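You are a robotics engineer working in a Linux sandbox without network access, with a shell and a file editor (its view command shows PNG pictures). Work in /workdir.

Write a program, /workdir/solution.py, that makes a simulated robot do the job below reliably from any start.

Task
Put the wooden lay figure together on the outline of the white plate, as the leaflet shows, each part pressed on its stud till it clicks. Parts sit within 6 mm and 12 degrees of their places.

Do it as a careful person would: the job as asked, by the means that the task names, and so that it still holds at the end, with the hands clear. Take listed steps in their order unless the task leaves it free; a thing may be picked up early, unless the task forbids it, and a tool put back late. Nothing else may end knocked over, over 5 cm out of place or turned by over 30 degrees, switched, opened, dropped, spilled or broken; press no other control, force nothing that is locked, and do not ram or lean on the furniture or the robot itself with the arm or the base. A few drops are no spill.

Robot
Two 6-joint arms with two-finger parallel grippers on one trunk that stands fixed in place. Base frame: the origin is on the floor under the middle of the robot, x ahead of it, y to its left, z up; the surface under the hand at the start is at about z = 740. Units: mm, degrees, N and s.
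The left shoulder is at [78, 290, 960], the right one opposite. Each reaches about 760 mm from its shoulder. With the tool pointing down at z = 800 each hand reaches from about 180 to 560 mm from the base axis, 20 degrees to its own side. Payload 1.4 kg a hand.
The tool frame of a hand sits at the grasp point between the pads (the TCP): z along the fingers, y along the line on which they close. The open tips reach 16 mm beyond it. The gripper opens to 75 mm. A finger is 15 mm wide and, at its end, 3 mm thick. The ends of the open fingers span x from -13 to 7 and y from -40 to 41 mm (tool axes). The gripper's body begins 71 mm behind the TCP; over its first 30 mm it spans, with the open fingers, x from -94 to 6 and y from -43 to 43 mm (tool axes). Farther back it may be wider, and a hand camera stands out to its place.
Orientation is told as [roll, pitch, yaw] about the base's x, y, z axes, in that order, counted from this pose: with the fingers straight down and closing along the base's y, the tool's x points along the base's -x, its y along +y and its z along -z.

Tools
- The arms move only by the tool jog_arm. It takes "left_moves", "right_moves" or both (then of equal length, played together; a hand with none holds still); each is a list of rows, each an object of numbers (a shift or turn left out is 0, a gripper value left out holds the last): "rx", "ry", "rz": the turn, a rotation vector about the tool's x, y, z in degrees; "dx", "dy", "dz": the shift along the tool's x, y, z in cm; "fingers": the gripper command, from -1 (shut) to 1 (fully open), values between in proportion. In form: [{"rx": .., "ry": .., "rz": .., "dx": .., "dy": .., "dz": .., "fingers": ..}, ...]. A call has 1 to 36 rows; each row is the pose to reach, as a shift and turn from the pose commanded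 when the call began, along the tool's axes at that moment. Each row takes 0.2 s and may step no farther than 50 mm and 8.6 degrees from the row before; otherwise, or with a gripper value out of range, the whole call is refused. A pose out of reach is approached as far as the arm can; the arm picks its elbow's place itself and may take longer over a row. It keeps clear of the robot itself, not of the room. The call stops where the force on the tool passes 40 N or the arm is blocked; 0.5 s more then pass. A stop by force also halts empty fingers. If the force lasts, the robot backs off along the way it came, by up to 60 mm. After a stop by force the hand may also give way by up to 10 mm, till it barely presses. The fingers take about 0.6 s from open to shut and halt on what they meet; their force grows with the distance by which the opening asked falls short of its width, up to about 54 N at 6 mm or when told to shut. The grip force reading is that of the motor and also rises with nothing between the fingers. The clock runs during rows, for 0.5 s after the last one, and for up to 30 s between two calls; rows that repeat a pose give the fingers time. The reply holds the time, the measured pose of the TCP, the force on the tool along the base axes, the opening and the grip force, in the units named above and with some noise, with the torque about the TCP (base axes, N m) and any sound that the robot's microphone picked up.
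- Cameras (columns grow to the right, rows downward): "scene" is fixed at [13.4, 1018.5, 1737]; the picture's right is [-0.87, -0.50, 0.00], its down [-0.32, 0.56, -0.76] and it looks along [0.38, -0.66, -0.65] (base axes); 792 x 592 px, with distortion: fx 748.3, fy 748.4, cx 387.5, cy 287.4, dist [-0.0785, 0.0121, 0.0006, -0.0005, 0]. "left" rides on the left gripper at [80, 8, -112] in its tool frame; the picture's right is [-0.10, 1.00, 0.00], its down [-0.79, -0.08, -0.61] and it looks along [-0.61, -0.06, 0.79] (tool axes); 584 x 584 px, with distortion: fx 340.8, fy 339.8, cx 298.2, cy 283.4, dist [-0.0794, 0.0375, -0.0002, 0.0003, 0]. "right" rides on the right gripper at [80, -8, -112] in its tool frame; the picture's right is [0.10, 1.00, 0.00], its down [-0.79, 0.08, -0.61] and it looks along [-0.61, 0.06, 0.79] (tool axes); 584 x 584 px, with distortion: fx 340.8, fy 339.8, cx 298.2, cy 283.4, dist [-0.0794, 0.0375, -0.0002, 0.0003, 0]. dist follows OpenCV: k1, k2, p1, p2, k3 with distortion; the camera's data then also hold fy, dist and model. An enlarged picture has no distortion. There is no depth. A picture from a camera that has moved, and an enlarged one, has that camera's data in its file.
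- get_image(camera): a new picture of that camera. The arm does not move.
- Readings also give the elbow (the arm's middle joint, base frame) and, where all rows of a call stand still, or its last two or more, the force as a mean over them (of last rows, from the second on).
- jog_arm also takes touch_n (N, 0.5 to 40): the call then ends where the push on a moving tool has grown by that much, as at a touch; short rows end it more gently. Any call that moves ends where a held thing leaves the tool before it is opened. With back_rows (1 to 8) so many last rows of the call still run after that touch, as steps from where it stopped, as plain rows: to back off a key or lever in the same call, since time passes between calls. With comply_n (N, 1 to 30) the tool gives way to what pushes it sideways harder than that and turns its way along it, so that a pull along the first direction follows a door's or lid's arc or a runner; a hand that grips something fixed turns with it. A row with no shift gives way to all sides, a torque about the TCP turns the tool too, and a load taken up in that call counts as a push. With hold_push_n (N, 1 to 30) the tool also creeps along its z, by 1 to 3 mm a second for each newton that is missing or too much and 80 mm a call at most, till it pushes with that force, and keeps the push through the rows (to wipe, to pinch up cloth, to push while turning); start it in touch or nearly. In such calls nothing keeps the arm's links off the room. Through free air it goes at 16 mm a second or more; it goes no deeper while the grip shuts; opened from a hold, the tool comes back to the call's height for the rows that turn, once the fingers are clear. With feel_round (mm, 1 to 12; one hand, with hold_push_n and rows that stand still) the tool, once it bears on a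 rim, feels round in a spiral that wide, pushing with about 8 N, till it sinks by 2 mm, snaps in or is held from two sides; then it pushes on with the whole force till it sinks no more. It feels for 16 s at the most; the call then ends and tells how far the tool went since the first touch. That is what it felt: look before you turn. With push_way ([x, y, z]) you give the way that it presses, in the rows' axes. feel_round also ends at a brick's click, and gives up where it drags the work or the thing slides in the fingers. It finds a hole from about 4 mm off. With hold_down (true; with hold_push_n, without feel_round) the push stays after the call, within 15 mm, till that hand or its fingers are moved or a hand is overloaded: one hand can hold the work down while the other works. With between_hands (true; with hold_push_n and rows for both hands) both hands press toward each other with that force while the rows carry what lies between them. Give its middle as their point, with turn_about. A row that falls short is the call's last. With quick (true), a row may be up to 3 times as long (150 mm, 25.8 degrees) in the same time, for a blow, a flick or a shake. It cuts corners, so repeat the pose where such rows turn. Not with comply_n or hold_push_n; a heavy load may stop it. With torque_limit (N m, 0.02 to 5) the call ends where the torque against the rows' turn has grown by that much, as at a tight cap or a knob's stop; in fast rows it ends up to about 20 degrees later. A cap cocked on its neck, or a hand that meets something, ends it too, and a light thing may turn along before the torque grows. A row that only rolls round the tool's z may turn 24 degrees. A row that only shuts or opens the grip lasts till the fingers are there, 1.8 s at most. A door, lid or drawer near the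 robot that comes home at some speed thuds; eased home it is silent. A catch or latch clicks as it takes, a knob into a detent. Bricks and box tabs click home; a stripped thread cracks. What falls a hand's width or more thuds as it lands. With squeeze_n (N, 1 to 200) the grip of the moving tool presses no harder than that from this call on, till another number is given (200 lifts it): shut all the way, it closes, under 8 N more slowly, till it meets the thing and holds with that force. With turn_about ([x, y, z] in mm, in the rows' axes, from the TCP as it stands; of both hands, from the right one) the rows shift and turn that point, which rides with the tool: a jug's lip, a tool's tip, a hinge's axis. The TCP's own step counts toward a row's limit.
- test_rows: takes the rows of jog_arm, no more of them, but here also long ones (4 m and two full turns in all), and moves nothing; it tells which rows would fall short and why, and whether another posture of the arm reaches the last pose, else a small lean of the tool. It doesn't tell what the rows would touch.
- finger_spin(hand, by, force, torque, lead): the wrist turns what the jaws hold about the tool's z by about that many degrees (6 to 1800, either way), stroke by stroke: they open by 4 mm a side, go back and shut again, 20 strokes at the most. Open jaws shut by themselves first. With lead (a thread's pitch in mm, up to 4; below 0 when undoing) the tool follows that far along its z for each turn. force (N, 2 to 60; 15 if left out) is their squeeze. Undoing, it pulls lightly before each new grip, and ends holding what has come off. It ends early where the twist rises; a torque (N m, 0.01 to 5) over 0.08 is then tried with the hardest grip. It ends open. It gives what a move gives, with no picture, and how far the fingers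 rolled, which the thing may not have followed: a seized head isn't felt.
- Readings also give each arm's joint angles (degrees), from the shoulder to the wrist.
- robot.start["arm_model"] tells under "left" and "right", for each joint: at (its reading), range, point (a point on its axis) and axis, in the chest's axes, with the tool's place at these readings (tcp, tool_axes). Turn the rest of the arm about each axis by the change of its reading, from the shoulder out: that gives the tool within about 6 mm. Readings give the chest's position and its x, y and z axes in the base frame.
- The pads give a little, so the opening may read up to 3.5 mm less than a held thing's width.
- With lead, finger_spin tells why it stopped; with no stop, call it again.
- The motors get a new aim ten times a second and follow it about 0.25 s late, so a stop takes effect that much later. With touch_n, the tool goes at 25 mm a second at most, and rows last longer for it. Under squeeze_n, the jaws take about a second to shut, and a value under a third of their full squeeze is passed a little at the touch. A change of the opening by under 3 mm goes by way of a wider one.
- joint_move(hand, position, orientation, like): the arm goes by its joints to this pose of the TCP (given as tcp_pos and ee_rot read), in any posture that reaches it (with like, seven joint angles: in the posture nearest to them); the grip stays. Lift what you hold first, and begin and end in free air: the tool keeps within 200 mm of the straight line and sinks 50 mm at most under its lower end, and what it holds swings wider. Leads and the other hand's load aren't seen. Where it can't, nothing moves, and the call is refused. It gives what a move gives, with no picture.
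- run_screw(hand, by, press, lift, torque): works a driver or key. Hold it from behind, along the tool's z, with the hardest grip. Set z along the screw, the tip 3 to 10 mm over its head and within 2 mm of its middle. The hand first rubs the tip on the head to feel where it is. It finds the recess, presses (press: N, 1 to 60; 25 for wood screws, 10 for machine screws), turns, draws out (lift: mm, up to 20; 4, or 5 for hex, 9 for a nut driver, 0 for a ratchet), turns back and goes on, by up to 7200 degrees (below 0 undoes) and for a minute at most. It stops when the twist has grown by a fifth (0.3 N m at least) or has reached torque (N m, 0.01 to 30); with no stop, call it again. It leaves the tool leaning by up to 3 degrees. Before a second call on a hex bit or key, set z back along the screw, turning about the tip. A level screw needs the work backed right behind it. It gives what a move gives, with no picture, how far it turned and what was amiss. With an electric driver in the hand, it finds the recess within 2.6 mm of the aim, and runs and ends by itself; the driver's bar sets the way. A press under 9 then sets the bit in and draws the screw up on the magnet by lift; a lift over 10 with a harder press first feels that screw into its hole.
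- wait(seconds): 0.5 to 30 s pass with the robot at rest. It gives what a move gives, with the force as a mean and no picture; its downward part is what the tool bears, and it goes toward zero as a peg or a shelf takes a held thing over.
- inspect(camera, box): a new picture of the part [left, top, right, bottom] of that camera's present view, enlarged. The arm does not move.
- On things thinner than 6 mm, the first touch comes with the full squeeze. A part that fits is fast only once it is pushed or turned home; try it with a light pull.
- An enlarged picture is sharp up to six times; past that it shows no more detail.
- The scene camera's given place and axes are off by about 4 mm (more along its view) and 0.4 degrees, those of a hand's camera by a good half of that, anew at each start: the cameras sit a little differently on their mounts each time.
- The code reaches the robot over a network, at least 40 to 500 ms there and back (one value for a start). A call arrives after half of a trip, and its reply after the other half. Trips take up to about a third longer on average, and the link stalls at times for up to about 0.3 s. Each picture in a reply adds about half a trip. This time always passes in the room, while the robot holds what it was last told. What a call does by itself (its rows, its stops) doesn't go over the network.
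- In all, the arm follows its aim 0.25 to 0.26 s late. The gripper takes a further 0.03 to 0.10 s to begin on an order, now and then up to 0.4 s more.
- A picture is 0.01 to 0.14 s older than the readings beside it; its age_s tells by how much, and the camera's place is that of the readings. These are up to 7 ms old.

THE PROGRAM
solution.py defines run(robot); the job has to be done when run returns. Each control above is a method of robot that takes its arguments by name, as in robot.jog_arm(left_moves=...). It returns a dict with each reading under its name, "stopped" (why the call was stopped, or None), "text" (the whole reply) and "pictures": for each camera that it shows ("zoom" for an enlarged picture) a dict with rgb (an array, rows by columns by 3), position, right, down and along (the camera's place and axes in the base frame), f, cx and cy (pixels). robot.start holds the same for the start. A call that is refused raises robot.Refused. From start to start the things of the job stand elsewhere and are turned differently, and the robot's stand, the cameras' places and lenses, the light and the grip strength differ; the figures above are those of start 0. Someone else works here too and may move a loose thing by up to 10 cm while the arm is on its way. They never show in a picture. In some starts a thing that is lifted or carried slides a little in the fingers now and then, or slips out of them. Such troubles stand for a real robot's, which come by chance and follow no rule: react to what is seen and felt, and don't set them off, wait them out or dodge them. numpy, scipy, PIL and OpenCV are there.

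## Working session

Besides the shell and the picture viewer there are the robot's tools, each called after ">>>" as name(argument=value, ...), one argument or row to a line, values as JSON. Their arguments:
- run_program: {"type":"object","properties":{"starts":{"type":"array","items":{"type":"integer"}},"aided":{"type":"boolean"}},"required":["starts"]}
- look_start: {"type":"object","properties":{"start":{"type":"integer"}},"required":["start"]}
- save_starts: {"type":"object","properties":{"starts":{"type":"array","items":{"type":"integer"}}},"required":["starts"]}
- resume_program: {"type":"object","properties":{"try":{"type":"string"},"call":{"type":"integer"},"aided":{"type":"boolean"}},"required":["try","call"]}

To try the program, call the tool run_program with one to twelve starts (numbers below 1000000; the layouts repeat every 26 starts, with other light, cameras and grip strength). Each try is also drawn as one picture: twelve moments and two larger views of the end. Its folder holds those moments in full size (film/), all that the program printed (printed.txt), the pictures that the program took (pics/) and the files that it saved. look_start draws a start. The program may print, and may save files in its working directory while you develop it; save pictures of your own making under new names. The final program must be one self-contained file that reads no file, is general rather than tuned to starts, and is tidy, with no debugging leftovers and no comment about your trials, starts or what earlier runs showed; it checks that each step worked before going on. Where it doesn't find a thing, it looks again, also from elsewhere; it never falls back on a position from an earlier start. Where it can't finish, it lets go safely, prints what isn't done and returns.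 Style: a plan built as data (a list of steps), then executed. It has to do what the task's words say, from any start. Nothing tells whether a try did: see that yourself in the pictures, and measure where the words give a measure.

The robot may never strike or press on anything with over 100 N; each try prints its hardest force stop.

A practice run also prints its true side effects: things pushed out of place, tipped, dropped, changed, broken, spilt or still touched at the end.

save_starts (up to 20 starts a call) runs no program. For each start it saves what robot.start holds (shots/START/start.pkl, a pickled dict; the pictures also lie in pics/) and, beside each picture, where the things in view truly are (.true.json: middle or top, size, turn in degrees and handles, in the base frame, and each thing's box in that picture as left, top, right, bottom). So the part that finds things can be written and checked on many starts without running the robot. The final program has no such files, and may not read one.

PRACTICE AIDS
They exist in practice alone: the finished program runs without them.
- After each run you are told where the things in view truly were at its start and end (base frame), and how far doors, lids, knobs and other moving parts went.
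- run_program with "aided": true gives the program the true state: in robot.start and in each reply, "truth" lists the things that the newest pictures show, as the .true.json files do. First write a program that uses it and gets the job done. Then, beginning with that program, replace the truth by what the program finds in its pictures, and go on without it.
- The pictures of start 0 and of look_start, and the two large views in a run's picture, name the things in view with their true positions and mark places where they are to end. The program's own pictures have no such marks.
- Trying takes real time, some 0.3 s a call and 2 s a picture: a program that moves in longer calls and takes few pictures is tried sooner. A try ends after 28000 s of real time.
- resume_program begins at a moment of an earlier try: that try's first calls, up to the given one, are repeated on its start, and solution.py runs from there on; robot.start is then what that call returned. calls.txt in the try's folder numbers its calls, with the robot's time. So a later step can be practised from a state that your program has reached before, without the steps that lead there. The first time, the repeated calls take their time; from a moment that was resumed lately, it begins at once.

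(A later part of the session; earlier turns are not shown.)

```bash
cd /workdir; ls; wc -l src/*.py; cat src/h_grasp.py
```

```text
dev
old
pics
runs
shots
solution.py
src
start0
tmp
    89 src/a_geometry.py
   264 src/b_kit.py
    99 src/c_arm.py
   201 src/d_vision.py
   253 src/e_motion.py
   135 src/f_plate.py
   128 src/g_sight.py
   353 src/h_grasp.py
   272 src/i_world.py
   270 src/j_hands.py
   420 src/k_job.py
  2484 total


# ------------------------------------------------------------------------------------------- choosing grasps

ROOMS = np.array([0, 1, 2, 3.5, 5, 8])  # free room round the fingers
ROOM_COST = np.array([np.inf, 6, 2.5, 1, .3, 0])
GAPS = np.array([2.5, 4.5, 8])  # between each finger and the part when the gripper is opened for it
LEANS = np.array([-38, -30, -20, -10, 0, 10, 20, 30, 38, 45, 50])  # about the closing line; above 0 the camera goes down
FAR_LEANS = np.array([46, 50, 53])  # for the utmost reach; at the last the camera all but touches the board
SEAT_ROLLS = np.array([0, -4, 4, -7, 7])  # an eye still slips over its stud when rolled this much, which adds reach
REGRASP_COST = 7.
AWKWARD = 16.  # a part whose best grasp costs more is first slid to a better place
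OVERTURNED = 42.  # a part that is tilted by more is turned upright by passing it from hand to hand
MEETING_ROOM = (330, -70, 860), (450, 70, 990)  # corners of the space in which the hands meet


class Relief:
    """The heights of things, mm by mm, and how much room points have above them."""

    def __init__(self, low, high, floor):
        self.low = np.array(low)
        self.heights = np.full((np.array(high) - self.low)[::-1], floor, np.float32)

    def cells(self, points):
        columns, rows = np.moveaxis((points[..., :2] - self.low + .5).astype(int), -1, 0)
        return rows.clip(0, self.heights.shape[0] - 1), columns.clip(0, self.heights.shape[1] - 1)

    def add_slab(self, corners):
        mask = cv2.fillConvexPoly(np.zeros(self.heights.shape, np.uint8), np.c_[self.cells(corners)[::-1]].astype(np.int32), 1)
        np.maximum(self.heights, corners[0, 2], out=self.heights, where=mask > 0)

    def add(self, shape, T):
        points = apply(T, shape.skin)
        np.maximum.at(self.heights, self.cells(points), points[:, 2].astype(np.float32))

    @cached_property
    def widened(self):
        return [cv2.dilate(self.heights, disc(room)) for room in ROOMS[1:]]

    def sunk(self, points):
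        """For each set of points, how far it would have to rise to be clear."""
        return (self.heights[self.cells(points)] - points[..., 2]).max(-1)

    def room(self, points, above=1.2):
        """For each set of points, which of ROOMS is free round all of them."""
        cells = self.cells(points)
        return sum((points[..., 2] - above > heights[cells]).all(-1) for heights in self.widened)


def relief_of(bench, plate, things):
    relief = Relief(*ROOM_CORNERS, bench.backdrop)
    for T, low, high, z in ((bench.frame, bench.low, bench.high, BOARD_TOP - PLATE_TOP), (plate, *PLATE_CORNERS[::2], 0)):
        relief.add_slab(apply(T, np.array([[*low, z], [high[0], low[1], z], [*high, z], [low[0], high[1], z]])))
    for shape, T in things:
        relief.add(shape, T)
    return relief


def pinch(at, yaw, lean, depth=4.5):
    """The tool with its lowest tip at the height of a point, and so many mm of the end of its pads centred on it."""
    R = turn(yaw * Z) @ turn(-lean * Y) @ DOWN
    edges = np.array([[FINGER[0, 1], 0, FINGER[0, 0]], [FINGER[1, 1], 0, FINGER[1, 0]], [FINGER[1, 2], 0, FINGER[1, 0]],
                      [FINGER[0, 2], 0, FINGER[0, 0]]], float)
    rim = along(edges, .5)[0] @ R.T
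    end = rim[rim[:, 2] < rim[:, 2].min() + depth]
    return pose(R, np.array(at) - [*(end[:, :2].min(0) + end[:, :2].max(0)) / 2, end[:, 2].min()])


@dataclass
class Grasps:
    T: np.ndarray  # the tool in the part's frame
    width: np.ndarray
    cost: np.ndarray
    seat_cost: np.ndarray  # on top of that, for seating the part with this grasp
    room: np.ndarray  # that the part itself leaves, for each of GAPS

    def __getitem__(self, k):
        return Grasps(*(field[k] for field in vars(self).values()))

    def points(self, T, gaps=GAPS):
        """Points of the gripper for each grasp and each of the gaps, with the part at the pose T."""
        shares = np.minimum((self.width[:, None] + 2 * gaps) / FULL_OPENING, 1)[..., None, None]
        return apply((T @ self.T)[:, None], gripper_points(0) + shares * (gripper_points(FULL_OPENING) - gripper_points(0)))

    @staticmethod
    def of(shape, rows, T=HERE, floor=0.):
        """Grasps from rows of pose, width and costs, on a shape that lies at the pose T."""
        own = Relief(T[:2, 3].astype(int) - 160, T[:2, 3].astype(int) + 160, floor)
        own.add(shape, T)
        grasps = Grasps(*map(np.array, zip(*rows)), None)
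        return replace(grasps, room=own.room(grasps.points(T)))

    @staticmethod
    def held(load, shorts):
        """A grasp as it has turned out, with the part let go so much short of its place."""
        grasps = Grasps.of(load.part, [(shifted(load.tool, short * Z), load.width + 1.5, short, load.seat_cost) for short in shorts])
        grasps.room[:] = [2, 3, 3]
        return grasps

    @staticmethod
    def at(shape, sites, T=HERE, floor=0., far=False):
        """The grasps that the shape leaves room for.  A site: point, yaw, width, cost and cost for seating."""
        ways = [*product((0, 180), LEANS), *far * [*product((-10, 0, 10, 170, 180, 190), FAR_LEANS)]]
        rows = [(inv(T) @ pinch(at, yaw + way, lean), width, cost + (lean / 30) ** 2 + (way % 180 > 0),
                 seat + (max(lean - 15, 0) / 9) ** 2) for at, yaw, width, cost, seat in sites for way, lean in ways]
        grasps = Grasps.of(shape, rows, T, floor)
        return grasps[grasps.room.max(1) > 0]

    def rate(self, arm, T, relief):
        """The cost of each grasp on the part at the pose T, and the opening to come with."""
        cost, opening = reach_cost(arm.slack(T @ self.T)), np.zeros(len(self.T))
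        k = np.flatnonzero(np.isfinite(cost))
        rooms = np.minimum(relief.room(self[k].points(T)), self.room[k])
        cost[k] += ROOM_COST[rooms.max(1)]
        opening[k] = np.minimum(self.width[k] + 2 * GAPS[rooms.argmax(1)], FULL_OPENING)
        return cost, opening

    def rate_seat(self, arm, T, relief, spare=2.):
        """The cost of seating the part at the pose T with each grasp, the roll to do it at, and the opening to let go with."""
        seats = np.array([T @ seat_roll(roll) for roll in SEAT_ROLLS])
        tools = seats[:, None] @ self.T
        costs = 2 * reach_cost(np.minimum(arm.slack(tools), arm.slack(shifted(tools, 20 * Z))) - spare)
        costs += (SEAT_ROLLS[:, None] / 2.5) ** 2
        best, cost, rooms = costs.argmin(0), costs.min(0) + self.seat_cost, np.zeros((len(self.T), 2), int)
        k = np.flatnonzero(np.isfinite(cost))
        rooms[k] = relief.room(self[k].points(seats[best[k]], GAPS[:2]))
        return cost + .7 * ROOM_COST[rooms[:, 0]], SEAT_ROLLS[best], self.width + 2 * np.where(rooms[:, 1] > 1, GAPS[1], GAPS[0])

    def rate_beside(self, held, width):
        """The cost of each grasp while the other gripper, that wide, holds the part at the pose held."""
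        opening = round(width + 2 * GAPS[1])
        points = self.points(HERE)[:, 1]
        coming = np.concatenate([points, points - 15 * self.T[:, None, :3, 2]], 1)
        room = outside_gripper(apply(inv(held), coming), opening)
        for own in np.unique(self.width[room > 2].round()):
            k = np.flatnonzero((self.width.round() == own) & (room > 2))
            room[k] = np.minimum(room[k], outside_gripper(apply(inv(self.T[k]) @ held, gripper_points(opening)), own + 2 * GAPS[1]))
        return np.where(room > 2, self.cost + ROOM_COST[self.room[:, 1]] + (8 - room).clip(0), np.inf)


def seat_roll(roll):
    return turned_about(EYE_BOTTOM * Z, turn(roll * X))


def reach_cost(slack):
    return np.where(slack > 2.5, (17 - slack).clip(0) ** 2 / 25, np.inf)


@lru_cache(maxsize=None)
def grasps_of(part, far=False):
    """Where an upright part can be held: across its body, by its eye, a lug or a stud, or lengthwise."""
    never, sites = np.inf, []
    if part.kind == "pelvis":
        sites += [((6, 0, z), 0, 54, extra, 0) for z, extra in ((3.5, 0), (7, 1))]
        sites += [((6, 0, 4), yaw, 56, 6, never) for yaw in (-18, 18)]
        sites += [((-2.5, y, 9.3), 90, 35, 5, never) for y in (-10, 0, 10)]
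    else:
        xs, widths = part.plan[:8:-1].T
        slopes = np.abs(np.gradient(widths, xs))
        for k in {widths[:7].argmax(), *(i for i in (2, 4, 6) if slopes[i] < .22)}:
            width = 2 * np.interp(xs[k] + np.array([-4, 0, 4]), xs, widths).max()
            sites += [((xs[k], 0, z), 0, width, 8 * slopes[k] + extra, xs[k] / 25) for z, extra in ((3, 0), (6, 1.2), (9, 4))]
        k = widths[:7].argmax()
        sites += [((xs[k], 0, 3.5), yaw, 2 * widths[k] + 1, 6, never) for yaw in (-20, 20)]
        sites += [((0, 0, 9.4), yaw, 2 * LUG_RADIUS, 2 + abs(yaw) / 20, .5) for yaw in (-30, -15, 0, 15, 30)]
        sites += [((0, 0, 10.8), yaw, 2 * LUG_RADIUS, 7 + abs(yaw) / 20, 2) for yaw in (-20, 0, 20)]  # for beside a step
        far = part.length + LUG_RADIUS * bool(part.studs)
        if far + LUG_RADIUS < 62 and len(part.studs) < 2:
            sites += [(((far - LUG_RADIUS) / 2, 0, 3), 90 + yaw, far + LUG_RADIUS, 3 + abs(yaw) / 4, never) for yaw in (-12, 0, 12)]
    for x, y, _ in part.studs:
        towards = np.degrees(np.arctan2(y, x - part.middle[0]))
        sites += [((x, y, 2.6), towards + yaw, 2 * LUG_RADIUS, 3 + abs(yaw) / 20, never) for yaw in (-30, 0, 30)]
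        sites += [((x, y, z), towards + yaw, 2 * STUD_RADIUS, cost, never) for yaw in range(-90, 90, 30)
                  for z, cost in ((9.2, 6), (10.6, 8))[:1 + far]]
    return Grasps.at(part, sites, far=far)


def grasps_overturned(part, T, far):
    """Grasps from above on a part that lies on its side or its back: across its body, its eye or a lug, or lengthwise."""
    points, sites = apply(T, part.skin), []
    floor, first, last = points[:, 2].min(), part.plan[:, 0].min(), part.plan[:, 0].max()
    body = [[x, 0, 8.5] for x in np.linspace(first, last, 7)[2:6]]
    ends = [[x, y, 4] for x, y, _ in part.studs] + [[0, 0, 11.5]] * (part.kind != "pelvis")
    ways, tries = [way for way in T[:3, 1:3].T if abs(way[2]) < .8], []  # tries: the closing line, the place, its skew and a cost
    for way in ways[:1] if abs(T[2, 0]) < .3 else ways:
        tries += [(way, place, 0, 0) for place in body] + [(way, place, 0, 2) for place in ends]
        tries += [(way, body[1], skew, 6) for skew in (-22, 22)]
    if abs(T[2, 0]) < .3 and len(part.studs) < 2:
        tries += [(T[:3, 0], [part.middle[0], 0, z], skew, 3 + abs(skew) / 4) for z in ([7.6] if part.studs else [9, 12])
                  for skew in (-12, 0, 12)]
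    for way, place, skew, cost in tries:
        x, y, z = apply(T, place)
        yaw, top = np.degrees(np.arctan2(way[1], way[0])) - 90, points[norm(points[:, :2] - [x, y], axis=1) < 6, 2].max()
        frame = level_pose(x, y, max(floor + 3.5, z - 6, top - 18), yaw)
        local = apply(inv(frame), points)
        across = local[(np.abs(local[:, 0]) < 7) & (local[:, 2] > 0), 1]
        if np.ptp(across) < 64:
            sites.append((apply(frame, Y * (across.min() + across.max()) / 2), yaw + skew, np.ptp(across), cost, np.inf))
    return Grasps.at(part, sites, T, floor, far)


def beyond_easy_reach(part, T):
    return max(norm(np.abs(apply(T, part.middle)[:2]) - [60, 300]) - 580, 0)


def grasps_for(part, T):
    far = bool(beyond_easy_reach(part, T) > 50)
    return grasps_of(part, far) if tilt(T) < OVERTURNED else grasps_overturned(part, T, far)


def upwards(T):
    """The way from which a part at this pose is approached."""
    return T[:3, 2] if tilt(T) < OVERTURNED else Z


def pushed(part, T, at, way):
    """The poses that a part passes through while a point of it is pushed along the way."""
    poses = [T]
    for _ in range(5):
        point = apply(poses[-1], at)
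        lever = point - apply(poses[-1], part.middle)
        angle = np.degrees(np.cross(lever, way / 5)[2] / (lever @ lever + part.radius ** 2 / 3))
        poses.append(shifted(turned_about(point, turn(angle * Z)) @ poses[-1], way / 5))
    return np.array(poses[1:])


def slides_for(part, T, arms, bench, plate, around):
    """Pushes that would make a part easier to grasp: their costs, the part's point to push and the way.

    around is the relief without the part.  A part goes up a step only where it rests on its edge already.
    """
    grasps, corners, found = grasps_for(part, T), apply(T, part.corners), []
    levels = bench.level(corners, plate)
    on_edge = ((levels > levels.min()) & (np.abs(bench.outside(corners, plate)).min(0) > 2) & (corners[:, 2] > levels - 4)).any()
    ways = np.multiply.outer([20, 35, 70], turn(np.outer(np.arange(0, 360, 30), Z)) @ X).reshape(-1, 3)
    for aside, way in product((0, -.5, .5), ways):
        at = part.middle + aside * part.radius * X
        poses = pushed(part, T, at, way)
        on_way, end = apply(poses, part.corners[::2]), poses[-1]
        climbs, flat = (bench.level(on_way, plate) - on_way[..., 2]).max() > 5, bench.flat_under(on_way[-1], plate, 3)
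        if apply(inv(bench.frame), on_way[-1])[:, 1].min() < bench.low[1] + 10 or climbs and not on_edge:
            continue
        if flat and tilt(T) < OVERTURNED:
            end = level_pose(*end[:3, 3], heading(end))
        end = bench.rested(part, end, plate)
        ends = [turned_about(apply(end, part.middle), turn(angle * Z)) @ end for angle in (-25, 0, 25)]
        cost = np.mean([min(25, *((grasps.cost + grasps.rate(arm, P, around)[0]).min() for arm in arms)) for P in ends])
        distance = beyond_easy_reach(part, end)
        if cost < 20 or distance < beyond_easy_reach(part, T) - 8:
            blocked = (around.heights[around.cells(on_way)] - np.maximum(bench.level(on_way, plate), on_way[..., 2])).max() > 5
            found.append((cost + distance / 10 + norm(way) / 30 + 3 * abs(aside) + 2 * climbs + 12 * blocked + 6 * ~flat, at, way))
    return sorted(found, key=lambda f: f[0])


def pusher(arm, point, top, way, around, relief):
    """The cost and the pose from which the shut fingers best push a point of a part, which is that high, along the way."""
    bearing = np.degrees(np.arctan2(point[1] - 300 * SIDE[arm.hand], point[0] - 60))
    veer, lean, spin, behind = (a.reshape(-1, 1) for a in np.meshgrid(
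        [-30, -15, 0, 15, 30], [0, 20, 35, 45, 50, 55], [-108, -90, -45, 0, 45, 90, 108], np.arange(6, 60, 3)))
    R = turn((bearing + veer) * Z) @ turn(-lean * Y) @ turn(spin * Z) @ DOWN
    tools = pose(R, point - behind * unit(way) - R @ (FINGER_TIP * Z))
    k = np.flatnonzero(arm.slack(tools) > 0)
    tools, points = tools[k], apply(tools[k], gripper_points(0))
    others = np.max([around.sunk(points + share * way) for share in np.linspace(0, 1, 7)], axis=0) + 4
    rise = np.maximum(relief.sunk(points) + 1, others)[:, None] * Z
    meets = relief.sunk(points + rise[:, None] + 10 * unit(way)) > 2
    hook = np.minimum(top - apply(tools, FINGER_TIP * Z)[:, 2] - rise[:, 2], 10)
    slack = np.min([arm.slack(shifted(tools, rise + by)) for by in (0 * Z, 30 * Z, way)], axis=0)
    costs = reach_cost(slack) + 1.5 * (10 - hook) + (lean / 30 + np.abs(spin) / 90 + np.abs(veer) / 30 + behind / 40)[k, 0]
    options = zip(np.where(meets & (hook > 2), costs, np.inf), shifted(tools, rise))
    return min(options, key=lambda option: option[0], default=(np.inf, None))


def apart(arm, tool):
    """Where a hand comes from to meet the other one."""
    return shifted(tool @ pose(p=-70 * Z), 60 * SIDE[arm.hand] * Y)


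def meeting(part, giver, held, width, taker):
    """How a part that is held so can best be passed on: the cost, the part's pose and the taker's grasp."""
    def cost_for(arm, tools):
        wrist = SIDE[arm.hand] * apply(tools, [-HAND_OFFSET, 0, -HAND_LENGTH])[:, 1]
        costs, k = np.full(len(tools), np.inf), np.flatnonzero(wrist > 70)
        low = apply(tools[k], gripper_points(FULL_OPENING)[::3])[..., 2].min(1)
        slack = np.minimum(arm.slack(tools[k]), arm.slack(apart(arm, tools[k])))
        costs[k] = np.where(low > PLATE_TOP + 45, reach_cost(.7 * slack) + (170 - wrist[k]).clip(0) / 40, np.inf)
        return costs

    turns = Rotation.random(6000, random_state=0).as_matrix()
    poses = pose(turns, np.random.default_rng(0).uniform(*MEETING_ROOM, (len(turns), 3)) - turns @ part.middle)
    giving = cost_for(giver, poses @ held)
    poses, giving = poses[np.isfinite(giving)], giving[np.isfinite(giving)]
    grasps = grasps_of(part)
    beside = grasps.rate_beside(held, width)
    best = np.argsort(beside)[:80]
    costs = giving + np.array([cost_for(taker, poses @ grasps.T[k]) + beside[k] for k in best])
    k, i = np.unravel_index(costs.argmin(), costs.shape)
    return costs[k, i], poses[i], grasps[best[k]]


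def free_spots(part, bench, plate, things, keep_free=None):
    """Poses in which the part could lie flat and clear of the rest, and a cost for each.

    With keep_free, a later pose of the plate, they are off the plate and off its way there.
    """
    taken = Relief(*ROOM_CORNERS, 0)
    for shape, T in [(PLATE, plate)] + things:
        taken.add(shape, T)
    for share in np.linspace(0, 1, 4) if keep_free is not None else ():
        taken.add_slab(apply(blend(plate, keep_free, share), np.c_[PLATE_CORNERS, np.zeros(4)]))
    distance = cv2.distanceTransform((taken.heights == 0).astype(np.uint8), cv2.DIST_L2, 3)
    middles = bench.grid(np.arange(bench.low[0] - 110, bench.high[0] + 110, 21.), np.arange(bench.low[1] + 15, bench.high[1] - 10, 17.),
                         PLATE_TOP).reshape(-1, 3)
    middles = middles[distance[taken.cells(middles)] > 20]
    turns = turn(np.outer(np.arange(0, 360, 22.5), Z))
    poses = pose(turns, middles[:, None] - turns @ (part.middle * [1, 1, 0])).reshape(-1, 4, 4)
    flat = part.corners[:, :2]
    rim = apply(poses, along(np.c_[flat[ConvexHull(flat).vertices[::4]]] @ np.eye(2, 3), 12)[0])
    room = distance[taken.cells(rim)].min(1)
    good = (room > 13) & bench.flat_under(rim, plate, 7) & (apply(inv(bench.frame), rim)[..., 1].min(1) > bench.low[1] + 5)
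    poses[:, 2, 3] = bench.level(rim[:, 0], plate)
    return poses[good], (32 - room[good]).clip(0) / 8


def best_spot(spots, relief, first, second):
    """The cheapest spot to put a part on with one of the first grasps, for taking it up with one of the second.

    Each of the two is a list of arm, grasps and their costs.  Gives the total cost, the spot, and the first
    grasp as its arm, index and opening.
    """
    poses, bound = spots[0], spots[1].copy()
    for choices in (first, second) if second else (first,):
        bound += np.min([(costs + reach_cost(arm.slack(poses[:, None] @ grasps.T))).min(1) for arm, grasps, costs in choices], axis=0)
    best = np.inf, None, None
    for k in np.argsort(bound)[:120]:
        if bound[k] >= best[0] - .3:
            break
        total, chosen = spots[1][k], []
        for choices in (first, second) if second else (first,):
            rated = [(arm, costs, *grasps.rate(arm, poses[k], relief)) for arm, grasps, costs in choices]
            arm, costs, extra, opening = min(rated, key=lambda r: (r[1] + r[2]).min())
            i = (costs + extra).argmin()
            total += costs[i] + extra[i]
            chosen.append((arm, i, opening[i]))
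        if total < best[0]:
            best = total, poses[k], chosen[0]
    return best


def shortlist(arms, grasps, costs, most=36):
    """For each arm that has any, its cheapest grasps with their costs."""
    picks = [np.argsort(c)[:min(most, np.isfinite(c).sum())] for c in costs]
    return [(arm, grasps[k], c[k]) for arm, c, k in zip(arms, costs, picks) if len(k)]
```

```bash
cd /workdir; cat src/k_job.py
```

```text
# ---------------------------------------------------------------------------------------------------- the job

WORK_DISTANCE, LONGEST_PULL = 462., 180.  # where the plate's stud is best for the arms; what still leaves it well on the board
NEAR_ENOUGH = np.array([5., 10.])  # of a part's place and its heading, with some to spare
WEAK_JOINTS = {"waist": 1., "chest": .7, "neck": .08, "head": .06, "pelvis": .06}  # how readily they pop open under strain
PRESS_OPENING = 7.  # the fingertips then stand on an eye, to both sides of its hole


def lineage(name):
    """The part, the one that it is pressed onto, and so on down to the plate."""
    return [name, *lineage(PARTS[name].parent)] if name else []


def marks(name, T):
    """The eye and the middle of a part."""
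    return apply(T, [[0, 0, 0], PARTS[name].middle * [1, 1, 0]])


class Job(Hands):
    def __init__(self, robot):
        super().__init__(robot)
        self.snaps_before = {}  # for each part, how many snaps had been heard when it was set on its stud

    def look_at_seat(self, arm, name):
        """Measures the held part against the figure; tells whether it showed, and whether the figure did."""
        view, sharp = self.look_at_load(arm, [apply(self.plate @ self.seat_of(name), ring((0, 0), 30, 8))], 40)
        return sharp, self.sight_plate(arm, view, 4)

    def seating(self, name):
        """The cost of seating the load as it is held, the roll to do it at, how far short to let go and how far to open."""
        held = Grasps.held(self.load, (2, 3, 3.5))
        costs, rolls, openings = held.rate_seat(self.busy, self.plate @ self.seat_of(name), self.relief(), .5)
        k = (costs + 2 * held.cost).argmin()
        return costs[k], rolls[k], held.cost[k], openings[k]

    def thread(self, name):
        """Slips the held part's eye over its stud, to just short of its seat; gives the opening to let go with, or None."""
        arm, part = self.busy, PARTS[name]
        rise, mouth = (STUD_TOP - EYE_BOTTOM, EYE_BOTTOM * Z) if part.parent else (PLATE_STUD_TOP, 0 * Z)

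        def seat():
            return self.plate @ self.seat_of(name) @ seat_roll(roll)

        def miss(height):
            return apply(seat(), mouth) + height * Z - apply(self.load.at(arm), mouth)

        cost, roll = self.seating(name)[:2]
        if not np.isfinite(cost):
            return None
        view = self.carry(arm, seat(), rise + 24)
        if not self.sight_plate(arm, view, 10, 1.5):
            self.find_plate_again(arm)
            view = self.carry(arm, seat(), rise + 24)
        if part.parent:
            self.refit_placed(view, part.parent, .04)
        unclear = 0
        for _ in range(4):
            cost, roll, short, opening = self.seating(name)
            if not np.isfinite(cost):
                break
            arm.line(*(shifted(seat() @ self.load.tool, (rise + above) * Z) for above in (8, 4)), pace=7)
            for k, within in enumerate((.35, .45, .5, .55, .65, .8)):
                sharp, sighted = self.look_at_seat(arm, name)
                unclear += not sharp
                target, point = shifted(seat() @ self.load.tool, (rise + 2) * Z), apply(inv(self.load.tool), mouth)
                if unclear > 2 or sharp and (sighted or k) and arm.settle(target, within, point, 0):
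                    break
                arm.settle(target, .6, point, 1 if k else 2) if norm(miss(rise + 2)[:2]) > .6 else arm.settle(target, 0, point, 1)
            if unclear > 2:
                break
            arm.nudge(miss(short)[2] * Z, pace=1.5)
            self.look_at_seat(arm, name)
            if -miss(0)[2] < rise - 2.6 and norm(miss(0)[:2]) < 2.5:
                return opening
            arm.nudge(miss(rise + 12)[2] * Z)
        return None

    def insert(self, name):
        """Sets the held part on its stud and lets go, or else puts it down again."""
        arm, part = self.busy, PARTS[name]
        self.snaps_before[name] = self.sounds.count("snap")
        opening = self.thread(name)
        if opening is None:
            self.misses.append((name, self.load.tool))
            self.put_down()
            return self.measure_figure(lineage(part.parent)[:1])
        seat = self.plate @ self.seat_of(name)
        self.let_go(arm, opening, level_pose(*seat[:3, 3], heading(self.load.at(arm))))
        view = arm.look_at(apply(seat, part.corners), 70)
        self.sight_plate(arm, view, 4, .5)
        self.placed[name] = inv(self.plate) @ self.loose.pop(name)
        if self.refit_placed(view, name) and gap(self.placed[name], self.seat_of(name))[0] < 2.2 or self.clicked(name):
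            return
        del self.placed[name]
        self.search(name, apply(seat, part.middle))
        if (np.array(gap(self.loose[name], self.plate @ self.seat_of(name))) < [3, 20]).all():
            self.placed[name] = level_pose(*self.seat_of(name)[:3, 3], heading(inv(self.plate) @ self.loose.pop(name)))

    def move_limb(self, name, T):
        """Notes a new pose for a part of the figure; the parts that are on it go along."""
        change = T @ inv(self.placed[name])
        for other in self.placed:
            if name in lineage(other):
                self.placed[other] = change @ self.placed[other]

    def refit_placed(self, view, name, play=.5):
        """Measures where a part of the figure lies, its eye having that much play, and tells whether it shows there."""
        part, T = PARTS[name], self.plate @ self.placed[name]
        options = dict(pivot=np.zeros(3), others=self.things(name))
        fit = view.fit([(part, HERE)], T, (.3, .3, 4, play, play, .1), (12, 8, 6, 4, 3, 2, 2), **options)
        if fit.share < .6 and fit.seen > 60:
            fit = max(fit, view.search([(part, HERE)], T, (2, 2, 10, 4 * play, 4 * play, 1), 40, .6, **options), key=lambda f: f.share)
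        if fit.share < .48 or fit.seen < 100:
            return False
        T = inv(self.plate) @ fit.T
        T = level_pose(*T[:2, 3], 0, heading(T))
        if norm(apply(T, part.length * X) - apply(self.placed[name], part.length * X)) > 1.5:
            self.move_limb(name, T)
        self.placed[name] = T
        return True

    def clicked(self, name):
        return self.sounds.count("snap") > self.snaps_before[name]

    def open_joints(self):
        """How many of the figure's joints aren't fast, going by their sounds."""
        return len(self.placed) - self.sounds.count("snap") + self.sounds.count("pop")

    def press(self, name, force):
        """Presses a part of the figure down at its eye with the fingertips, till it clicks or bears that force."""
        part, relief, T = PARTS[name], self.relief(), self.plate @ self.placed[name]
        top = part.skin[norm(part.skin[:, :2], axis=1) < 3, 2].max()
        tips = np.array([T @ pinch(top * Z, yaw, lean, .3) for yaw in range(0, 360, 15) for lean in LEANS])
        cost = 12 * (1 - tips[:, 2, 2] ** 2) + ROOM_COST[relief.room(apply(shifted(tips, 2.5 * Z), gripper_points(PRESS_OPENING)))] / 2
        costs = [cost + reach_cost(arm.slack(tips) - 2) + (3 - np.einsum("nij,ij->n", tips[:, :3, :3], arm.tool[:3, :3])) / 4
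                 + 1.5 * (arm is not self.busy) for arm in self.arms]
        a, k = np.unravel_index(np.argmin(costs), np.shape(costs))
        arm, grasp = self.arms[a], inv(T) @ tips[k]
        self.travel(arm, shifted(tips[k], 22 * Z), PRESS_OPENING)
        self.sight_plate(arm, arm.look_at(apply(T, ring((0, 0), 60, 0)), 20), 6, .5)
        target = self.plate @ self.placed[name] @ grasp
        arm.line(shifted(target, 9 * Z), shifted(target, 5 * Z), pace=7)
        arm.settle(shifted(target, 5 * Z), 1, FINGER_TIP * Z, 2)
        snaps, free = self.sounds.count("snap"), arm.force[2]
        for step in (target[2, 3] - arm.tool[2, 3] - 1.5, -2, -2, -2, -2, -3, -3, -3):
            if not arm.nudge(step * Z, pace=2) or self.sounds.count("snap") > snaps or arm.force[2] - free > force:
                break
        arm.jog([shifted(arm.read, rise * Z) for rise in (6, 14, 26, 40, 48, 48)], FULL_OPENING, after=4)
        view = arm.look_at(apply(T, part.corners), 70)
        self.sight_plate(arm, view, 4, .5)
        self.refit_placed(view, name)

    def fasten(self, strained=None):
        """Presses the joints that are likeliest to have popped open, till as many have clicked again."""
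        weakness = {name: WEAK_JOINTS.get(PARTS[name].kind, .02) for name in self.placed}
        doubts, pressed = {name: weak + 1.5 * (name == strained) for name, weak in weakness.items()}, []
        for _ in range(36):
            if self.open_joints() <= 0:
                return
            name, pops = max(doubts, key=doubts.get), self.sounds.count("pop")
            self.press(name, 14 if name in pressed else 9)
            doubts[name] *= .15
            pressed.append(name)
            if self.sounds.count("pop") > pops:
                doubts = {other: doubt + weakness[other] * (.2 if other == name else 1) + .5 * (other == PARTS[name].parent)
                          for other, doubt in doubts.items()}
                pressed = []
        raise Setback("a joint that popped open doesn't click again")

    def off_outline(self, name):
        """How far a part is from its place, and by what angle."""
        part, T = PARTS[name], self.placed[name]
        return np.array([norm(marks(name, T) - marks(name, part.seat), axis=1).max(), gap(T, part.seat)[1]])

    def measure_figure(self, names):
        """Looks at parts of the figure from above and gives those that don't show in their places."""
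        unseen = list(names)
        for x in (20, -130, 150):
            below = [n for n in unseen if abs(apply(self.placed[n], PARTS[n].middle)[0] - x) < 85]
            if below:
                arm = self.view_from_above(apply(self.plate, x * X), 270, row=165)
                view = arm.look_at(apply(self.plate, prism([(x - 110, -105), (x + 110, 105), (x - 110, 105), (x + 110, -105)], 0, 0)), 0)
                self.sight_plate(arm, view, 8, 1, bare_first=True)
                unseen = [n for n in unseen if not (n in below and self.refit_placed(view, n))]
        return unseen

    def best_turn(self, name):
        """The joint whose turning does most to bring a part and those that go along to their places, and the angle."""
        options = []
        for joint in lineage(name):
            limb, eye = [n for n in self.placed if joint in lineage(n)], self.placed[joint][:3, 3]
            now = np.vstack([marks(n, self.placed[n]) for n in limb]) - eye
            due = np.vstack([marks(n, PARTS[n].seat) for n in limb]) - eye
            angle = np.degrees(np.arctan2(np.cross(now, due)[:, 2].sum(), (now * due).sum()))
            options.append((norm(now - due) ** 2 - norm(now @ turn(angle * Z).T - due) ** 2, joint, angle))
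        return max(options)[1:]

    def turn_joint(self, joint, angle):
        """Swings a part of the figure about its eye, with all that is on it."""
        handle = "wooden chest" if PARTS[joint].kind == "waist" and "wooden chest" in self.placed else joint
        T, grasps = self.plate @ self.placed[handle], grasps_of(PARTS[handle])
        costs, openings = self.grasp_costs(handle, grasps, T)
        lever = norm(apply(self.placed[handle], grasps.T[:, :3, 3])[:, :2] - self.placed[joint][:2, 3], axis=1)
        a, k = np.unravel_index((costs + 20 * np.isinf(grasps.seat_cost) - lever / 15).argmin(), costs.shape)
        if not np.isfinite(costs[a, k]):
            raise Setback(f"there is no way to grasp the {handle}")
        arm = self.arms[a]
        self.travel(arm, shifted(T @ grasps.T[k], HOVER * Z), openings[a, k])
        self.sight_plate(arm, arm.look_at(apply(T, PARTS[handle].corners), 70), 6, .5)
        self.close_on(arm, handle, self.plate @ self.placed[handle], grasps[k], openings[a, k])
        eye, start, stiff = apply(self.plate, self.placed[joint][:3, 3]), arm.tool, self.open_joints() <= 0

        def swing(to):
            goal = turned_about(eye, turn(to * Z)) @ start
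            for _ in range(3):
                miss = twist_between(arm.tool, goal) * [0, 0, 1, 1, 1, 0]
                if norm(miss[3:]) < .5 and abs(miss[2]) < .5 or not arm.jog(steps(arm.read, twisted(arm.read, miss), 1.5)):
                    break

        for beyond in (0, 3, 6):  # a joint that is fast springs back unless it has given way
            swing(angle + beyond * np.sign(angle))
            if not stiff or self.open_joints() > 0:
                break
        swing(angle)
        arm.grip(openings[a, k])
        arm.nudge(38 * Z, pace=12)
        self.move_limb(joint, turned_about(self.placed[joint][:3, 3], turn(angle * Z)) @ self.placed[joint])
        view = arm.look_at(apply(T, PARTS[handle].corners), 70)
        self.sight_plate(arm, view, 4, .5)
        self.refit_placed(view, joint)

    def straighten(self, strained=None):
        """Makes all joints fast, beginning with a strained one, and turns back what has come off the outline.

        Gives the parts that don't show in their places.
        """
        for _ in range(8):
            self.fasten(strained)
            unseen = self.measure_figure(self.placed)
            name = max(self.placed, key=lambda n: (self.off_outline(n) / NEAR_ENOUGH).max())
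            if (self.off_outline(name) < NEAR_ENOUGH).all() and self.open_joints() <= 0:
                return unseen
            strained, angle = self.best_turn(name)
            self.turn_joint(strained, angle)
        raise Setback("the figure doesn't stay on its outline")

    def find_plate_again(self, arm):
        for distance, reach in ((230, 20), (400, 110)):
            self.view_from_above(self.plate[:3, 3], distance, arm, 170)
            view = arm.look(np.array([.1, 0, .9, .8]) * arm.lens[2])
            if self.load:
                self.refit_load(arm, view)
            if self.sight_plate(arm, view, reach, reach / 3):
                return
        raise Setback("the plate is not where it was")

    def work_place(self):
        frame = self.bench.frame
        return shifted(frame, -X * np.clip(frame[0, 3] - WORK_DISTANCE, 0, LONGEST_PULL))

    def in_the_way(self):
        later = self.work_place()
        return [name for name, T in self.loose.items() if min(
            self.bench.outside(apply(T, PARTS[name].corners), plate)[1].min() for plate in (blend(self.plate, later, .5), later)) < 10]

    # --------------------------------------------------------------------------------------------------- steps

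    def look_round(self):
        self.find_plate()
        for arm in self.arms:
            self.calibrate(arm)
        self.survey()
        for name in PARTS:
            if name not in self.loose:
                with suppress(Setback):  # it may come to light when other parts have been taken away
                    self.search(name, self.plate[:3, 3])

    def clear_the_way(self):
        """Moves the parts that lie between the plate and its work place."""
        later = self.work_place()
        for _ in range(2 * len(PARTS)):
            if gap(later, self.plate)[0] < 15 or not self.in_the_way():
                return
            self.pick(self.in_the_way()[0], later)
            self.put_down(later)

    def pull_plate(self):
        """Draws the plate towards the robot by its stud."""
        later = self.work_place()
        grasps = Grasps.at(PLATE, [((0, 0, 5), yaw, 2 * STUD_RADIUS, 0, 0) for yaw in range(0, 180, 15)])
        for _ in range(3):
            if gap(later, self.plate)[0] < 15:
                return
            relief = relief_of(self.bench, self.plate, self.things())
            costs = [grasps.cost + grasps.rate(arm, self.plate, relief)[0] + reach_cost(arm.slack(later @ grasps.T)) for arm in self.arms]
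            a, k = np.unravel_index(np.argmin(costs), np.shape(costs))
            arm = self.arms[a]
            self.travel(arm, shifted(self.plate @ grasps.T[k], HOVER * Z), 25)
            if self.sight_plate(arm, arm.look_at(apply(self.plate, ring((0, 0), 70, 0)), 20), 10, 1):
                self.close_on(arm, "plate", self.plate, grasps[k], 25)
                start, way = arm.tool, later[:3, 3] - self.plate[:3, 3]
                for share in np.linspace(0, 1, int(norm(way) / 50) + 2)[1:]:
                    if not arm.line(shifted(start, share * way), pace=10):
                        break
                self.belief.place_plate(shifted(self.plate, arm.tool[:3, 3] - start[:3, 3]), 5)
                arm.grip(25)
                arm.nudge(45 * Z)
            self.find_plate_again(arm)
        raise Setback("the plate doesn't come closer")

    def assemble(self, name):
        """Puts a part on its stud and presses it home."""
        pops = self.sounds.count("pop")
        for _ in range(8):
            if name not in self.placed:
                self.clear_seat(name)
                direct = self.pick(name)
                self.insert(name) if direct or self.seating(name)[0] < 6 else self.put_down()
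            if name in self.placed and self.press_home(name):
                break
        else:
            raise Setback(f"the {name} doesn't go on its stud")
        if self.sounds.count("pop") > pops or self.open_joints() > 0 or (self.off_outline(name) > NEAR_ENOUGH).any():
            self.straighten(PARTS[name].parent)

    def clear_seat(self, name):
        """Moves the loose parts that lie where the named one is to go."""
        outline = apply(self.plate @ self.seat_of(name), PARTS[name].corners[::3])[:, None, :2]
        for other, T in list(self.loose.items()):
            if other != name and norm(outline - apply(T, PARTS[other].corners[::3])[:, :2], axis=2).min() < 14:
                self.pick(other, self.plate)
                self.put_down(self.plate)

    def press_home(self, name):
        """Lines up a part that has been set on its stud and presses till it clicks; if it doesn't, it counts as loose again."""
        for _ in range(3):
            angle = wrapped(heading(self.seat_of(name)) - heading(self.placed[name]))
            if not self.clicked(name) and abs(angle) > min(5, np.degrees(2.5 / PARTS[name].length)):
                self.turn_joint(name, angle)
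            if not self.clicked(name):
                self.press(name, 16)
        if not self.clicked(name):
            self.loose[name] = self.plate @ self.placed.pop(name)
        return name in self.placed

    def check_figure(self):
        if unseen := self.straighten():
            raise Setback(f"the {unseen[0]} doesn't show in its place")

    def push_plate_back(self):
        """Pushes the plate's near edge with the ends of the open fingers till it lies where it did."""
        home = self.bench.frame if self.bench else self.plate
        near = -np.sign(home[0, 1])
        edge = [PLATE_CORNERS[:, 0].mean(), PLATE_CORNERS[1 + (near > 0), 1] + 3 * near, -4.3]
        pushes = np.array([pinch(edge, -90 * near, lean) for lean in (30, 35, 40, 45)])
        costs = [reach_cost(arm.slack(self.plate @ pushes)) + reach_cost(arm.slack(home @ pushes)) + [9, 5, 2, 0] for arm in self.arms]
        a, k = np.unravel_index(np.argmin(costs), np.shape(costs))
        arm, push = self.arms[a], pushes[k]
        before = shifted(push, 14 * near * Y)
        for _ in range(5):
            if gap(home, self.plate)[0] < 15:
                return
            self.travel(arm, shifted(self.plate @ before, 40 * Z), FULL_OPENING)
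            self.sight_plate(arm, arm.look(), 8, 1)
            arm.line(self.plate @ before, pace=10)
            arm.settle(self.plate @ before, 1, FINGER_TIP * Z, 3)
            start, sounds = self.plate, len(self.sounds)
            for share in np.linspace(0, 1, int(gap(start, home)[0] / 16) + 2):
                target = blend(start, home, share) @ push
                moved = arm.line(target, pace=6)
                miss = apply(target, FINGER_TIP * Z) - apply(arm.tool, FINGER_TIP * Z)
                if not moved or norm(miss) > 11 or abs(miss[2]) > 3.3 or len(self.sounds) > sounds:
                    break  # the fingers have caught on the board, or are about to ride up on the plate
            self.belief.place_plate(arm.tool @ inv(push), 5)
            arm.line(arm.tool @ inv(push) @ before, shifted(arm.tool @ inv(push) @ before, 50 * Z))
            self.find_plate_again(arm)
        raise Setback("the plate doesn't go back")

    def secure_figure(self):
        """Mends the figure if a joint has popped open since it was checked."""
        if self.open_joints() > 0:
            self.check_figure()

    def withdraw(self):
        """Takes the hands clear of the work."""
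        if self.busy:
            self.park(self.busy)

    def attempt(self, step, *arguments):
        """Carries out a step, starting afresh with empty hands after a setback; gives what stood in its way, if anything."""
        setbacks = []
        while len(setbacks) < 12 and not any(setbacks.count(s) > 3 for s in setbacks):
            try:
                if self.load:
                    self.put_down() if tilt(self.load.tool) > 180 - OVERTURNED - 20 else self.unload()
                getattr(self, step)(*arguments)
                return None
            except (Setback, self.robot.Refused) as setback:
                setbacks.append(str(setback))
        return setbacks[-1]


# A step is a method of Job and its arguments.  The closing steps are taken even where the figure can't be finished.
BUILDING = [("look_round",), ("clear_the_way",), ("pull_plate",), *(("assemble", name) for name in PARTS),
            ("check_figure",), ("push_plate_back",), ("secure_figure",)]
CLOSING = [("push_plate_back",), ("withdraw",)]


def run(robot):
    job = Job(robot)
    for k, step in enumerate(BUILDING):
        if trouble := job.attempt(*step):
            print(f"Not done, because {trouble}:", ", ".join(" ".join(left) for left in BUILDING[k:]))
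            break
    for step in CLOSING:
        if trouble := job.attempt(*step):
            print(f"Not done, because {trouble}:", *step)
    print(f"{len(job.placed)} of {len(PARTS)} parts are on their studs; {max(job.open_joints(), 0)} of them didn't click.")
```

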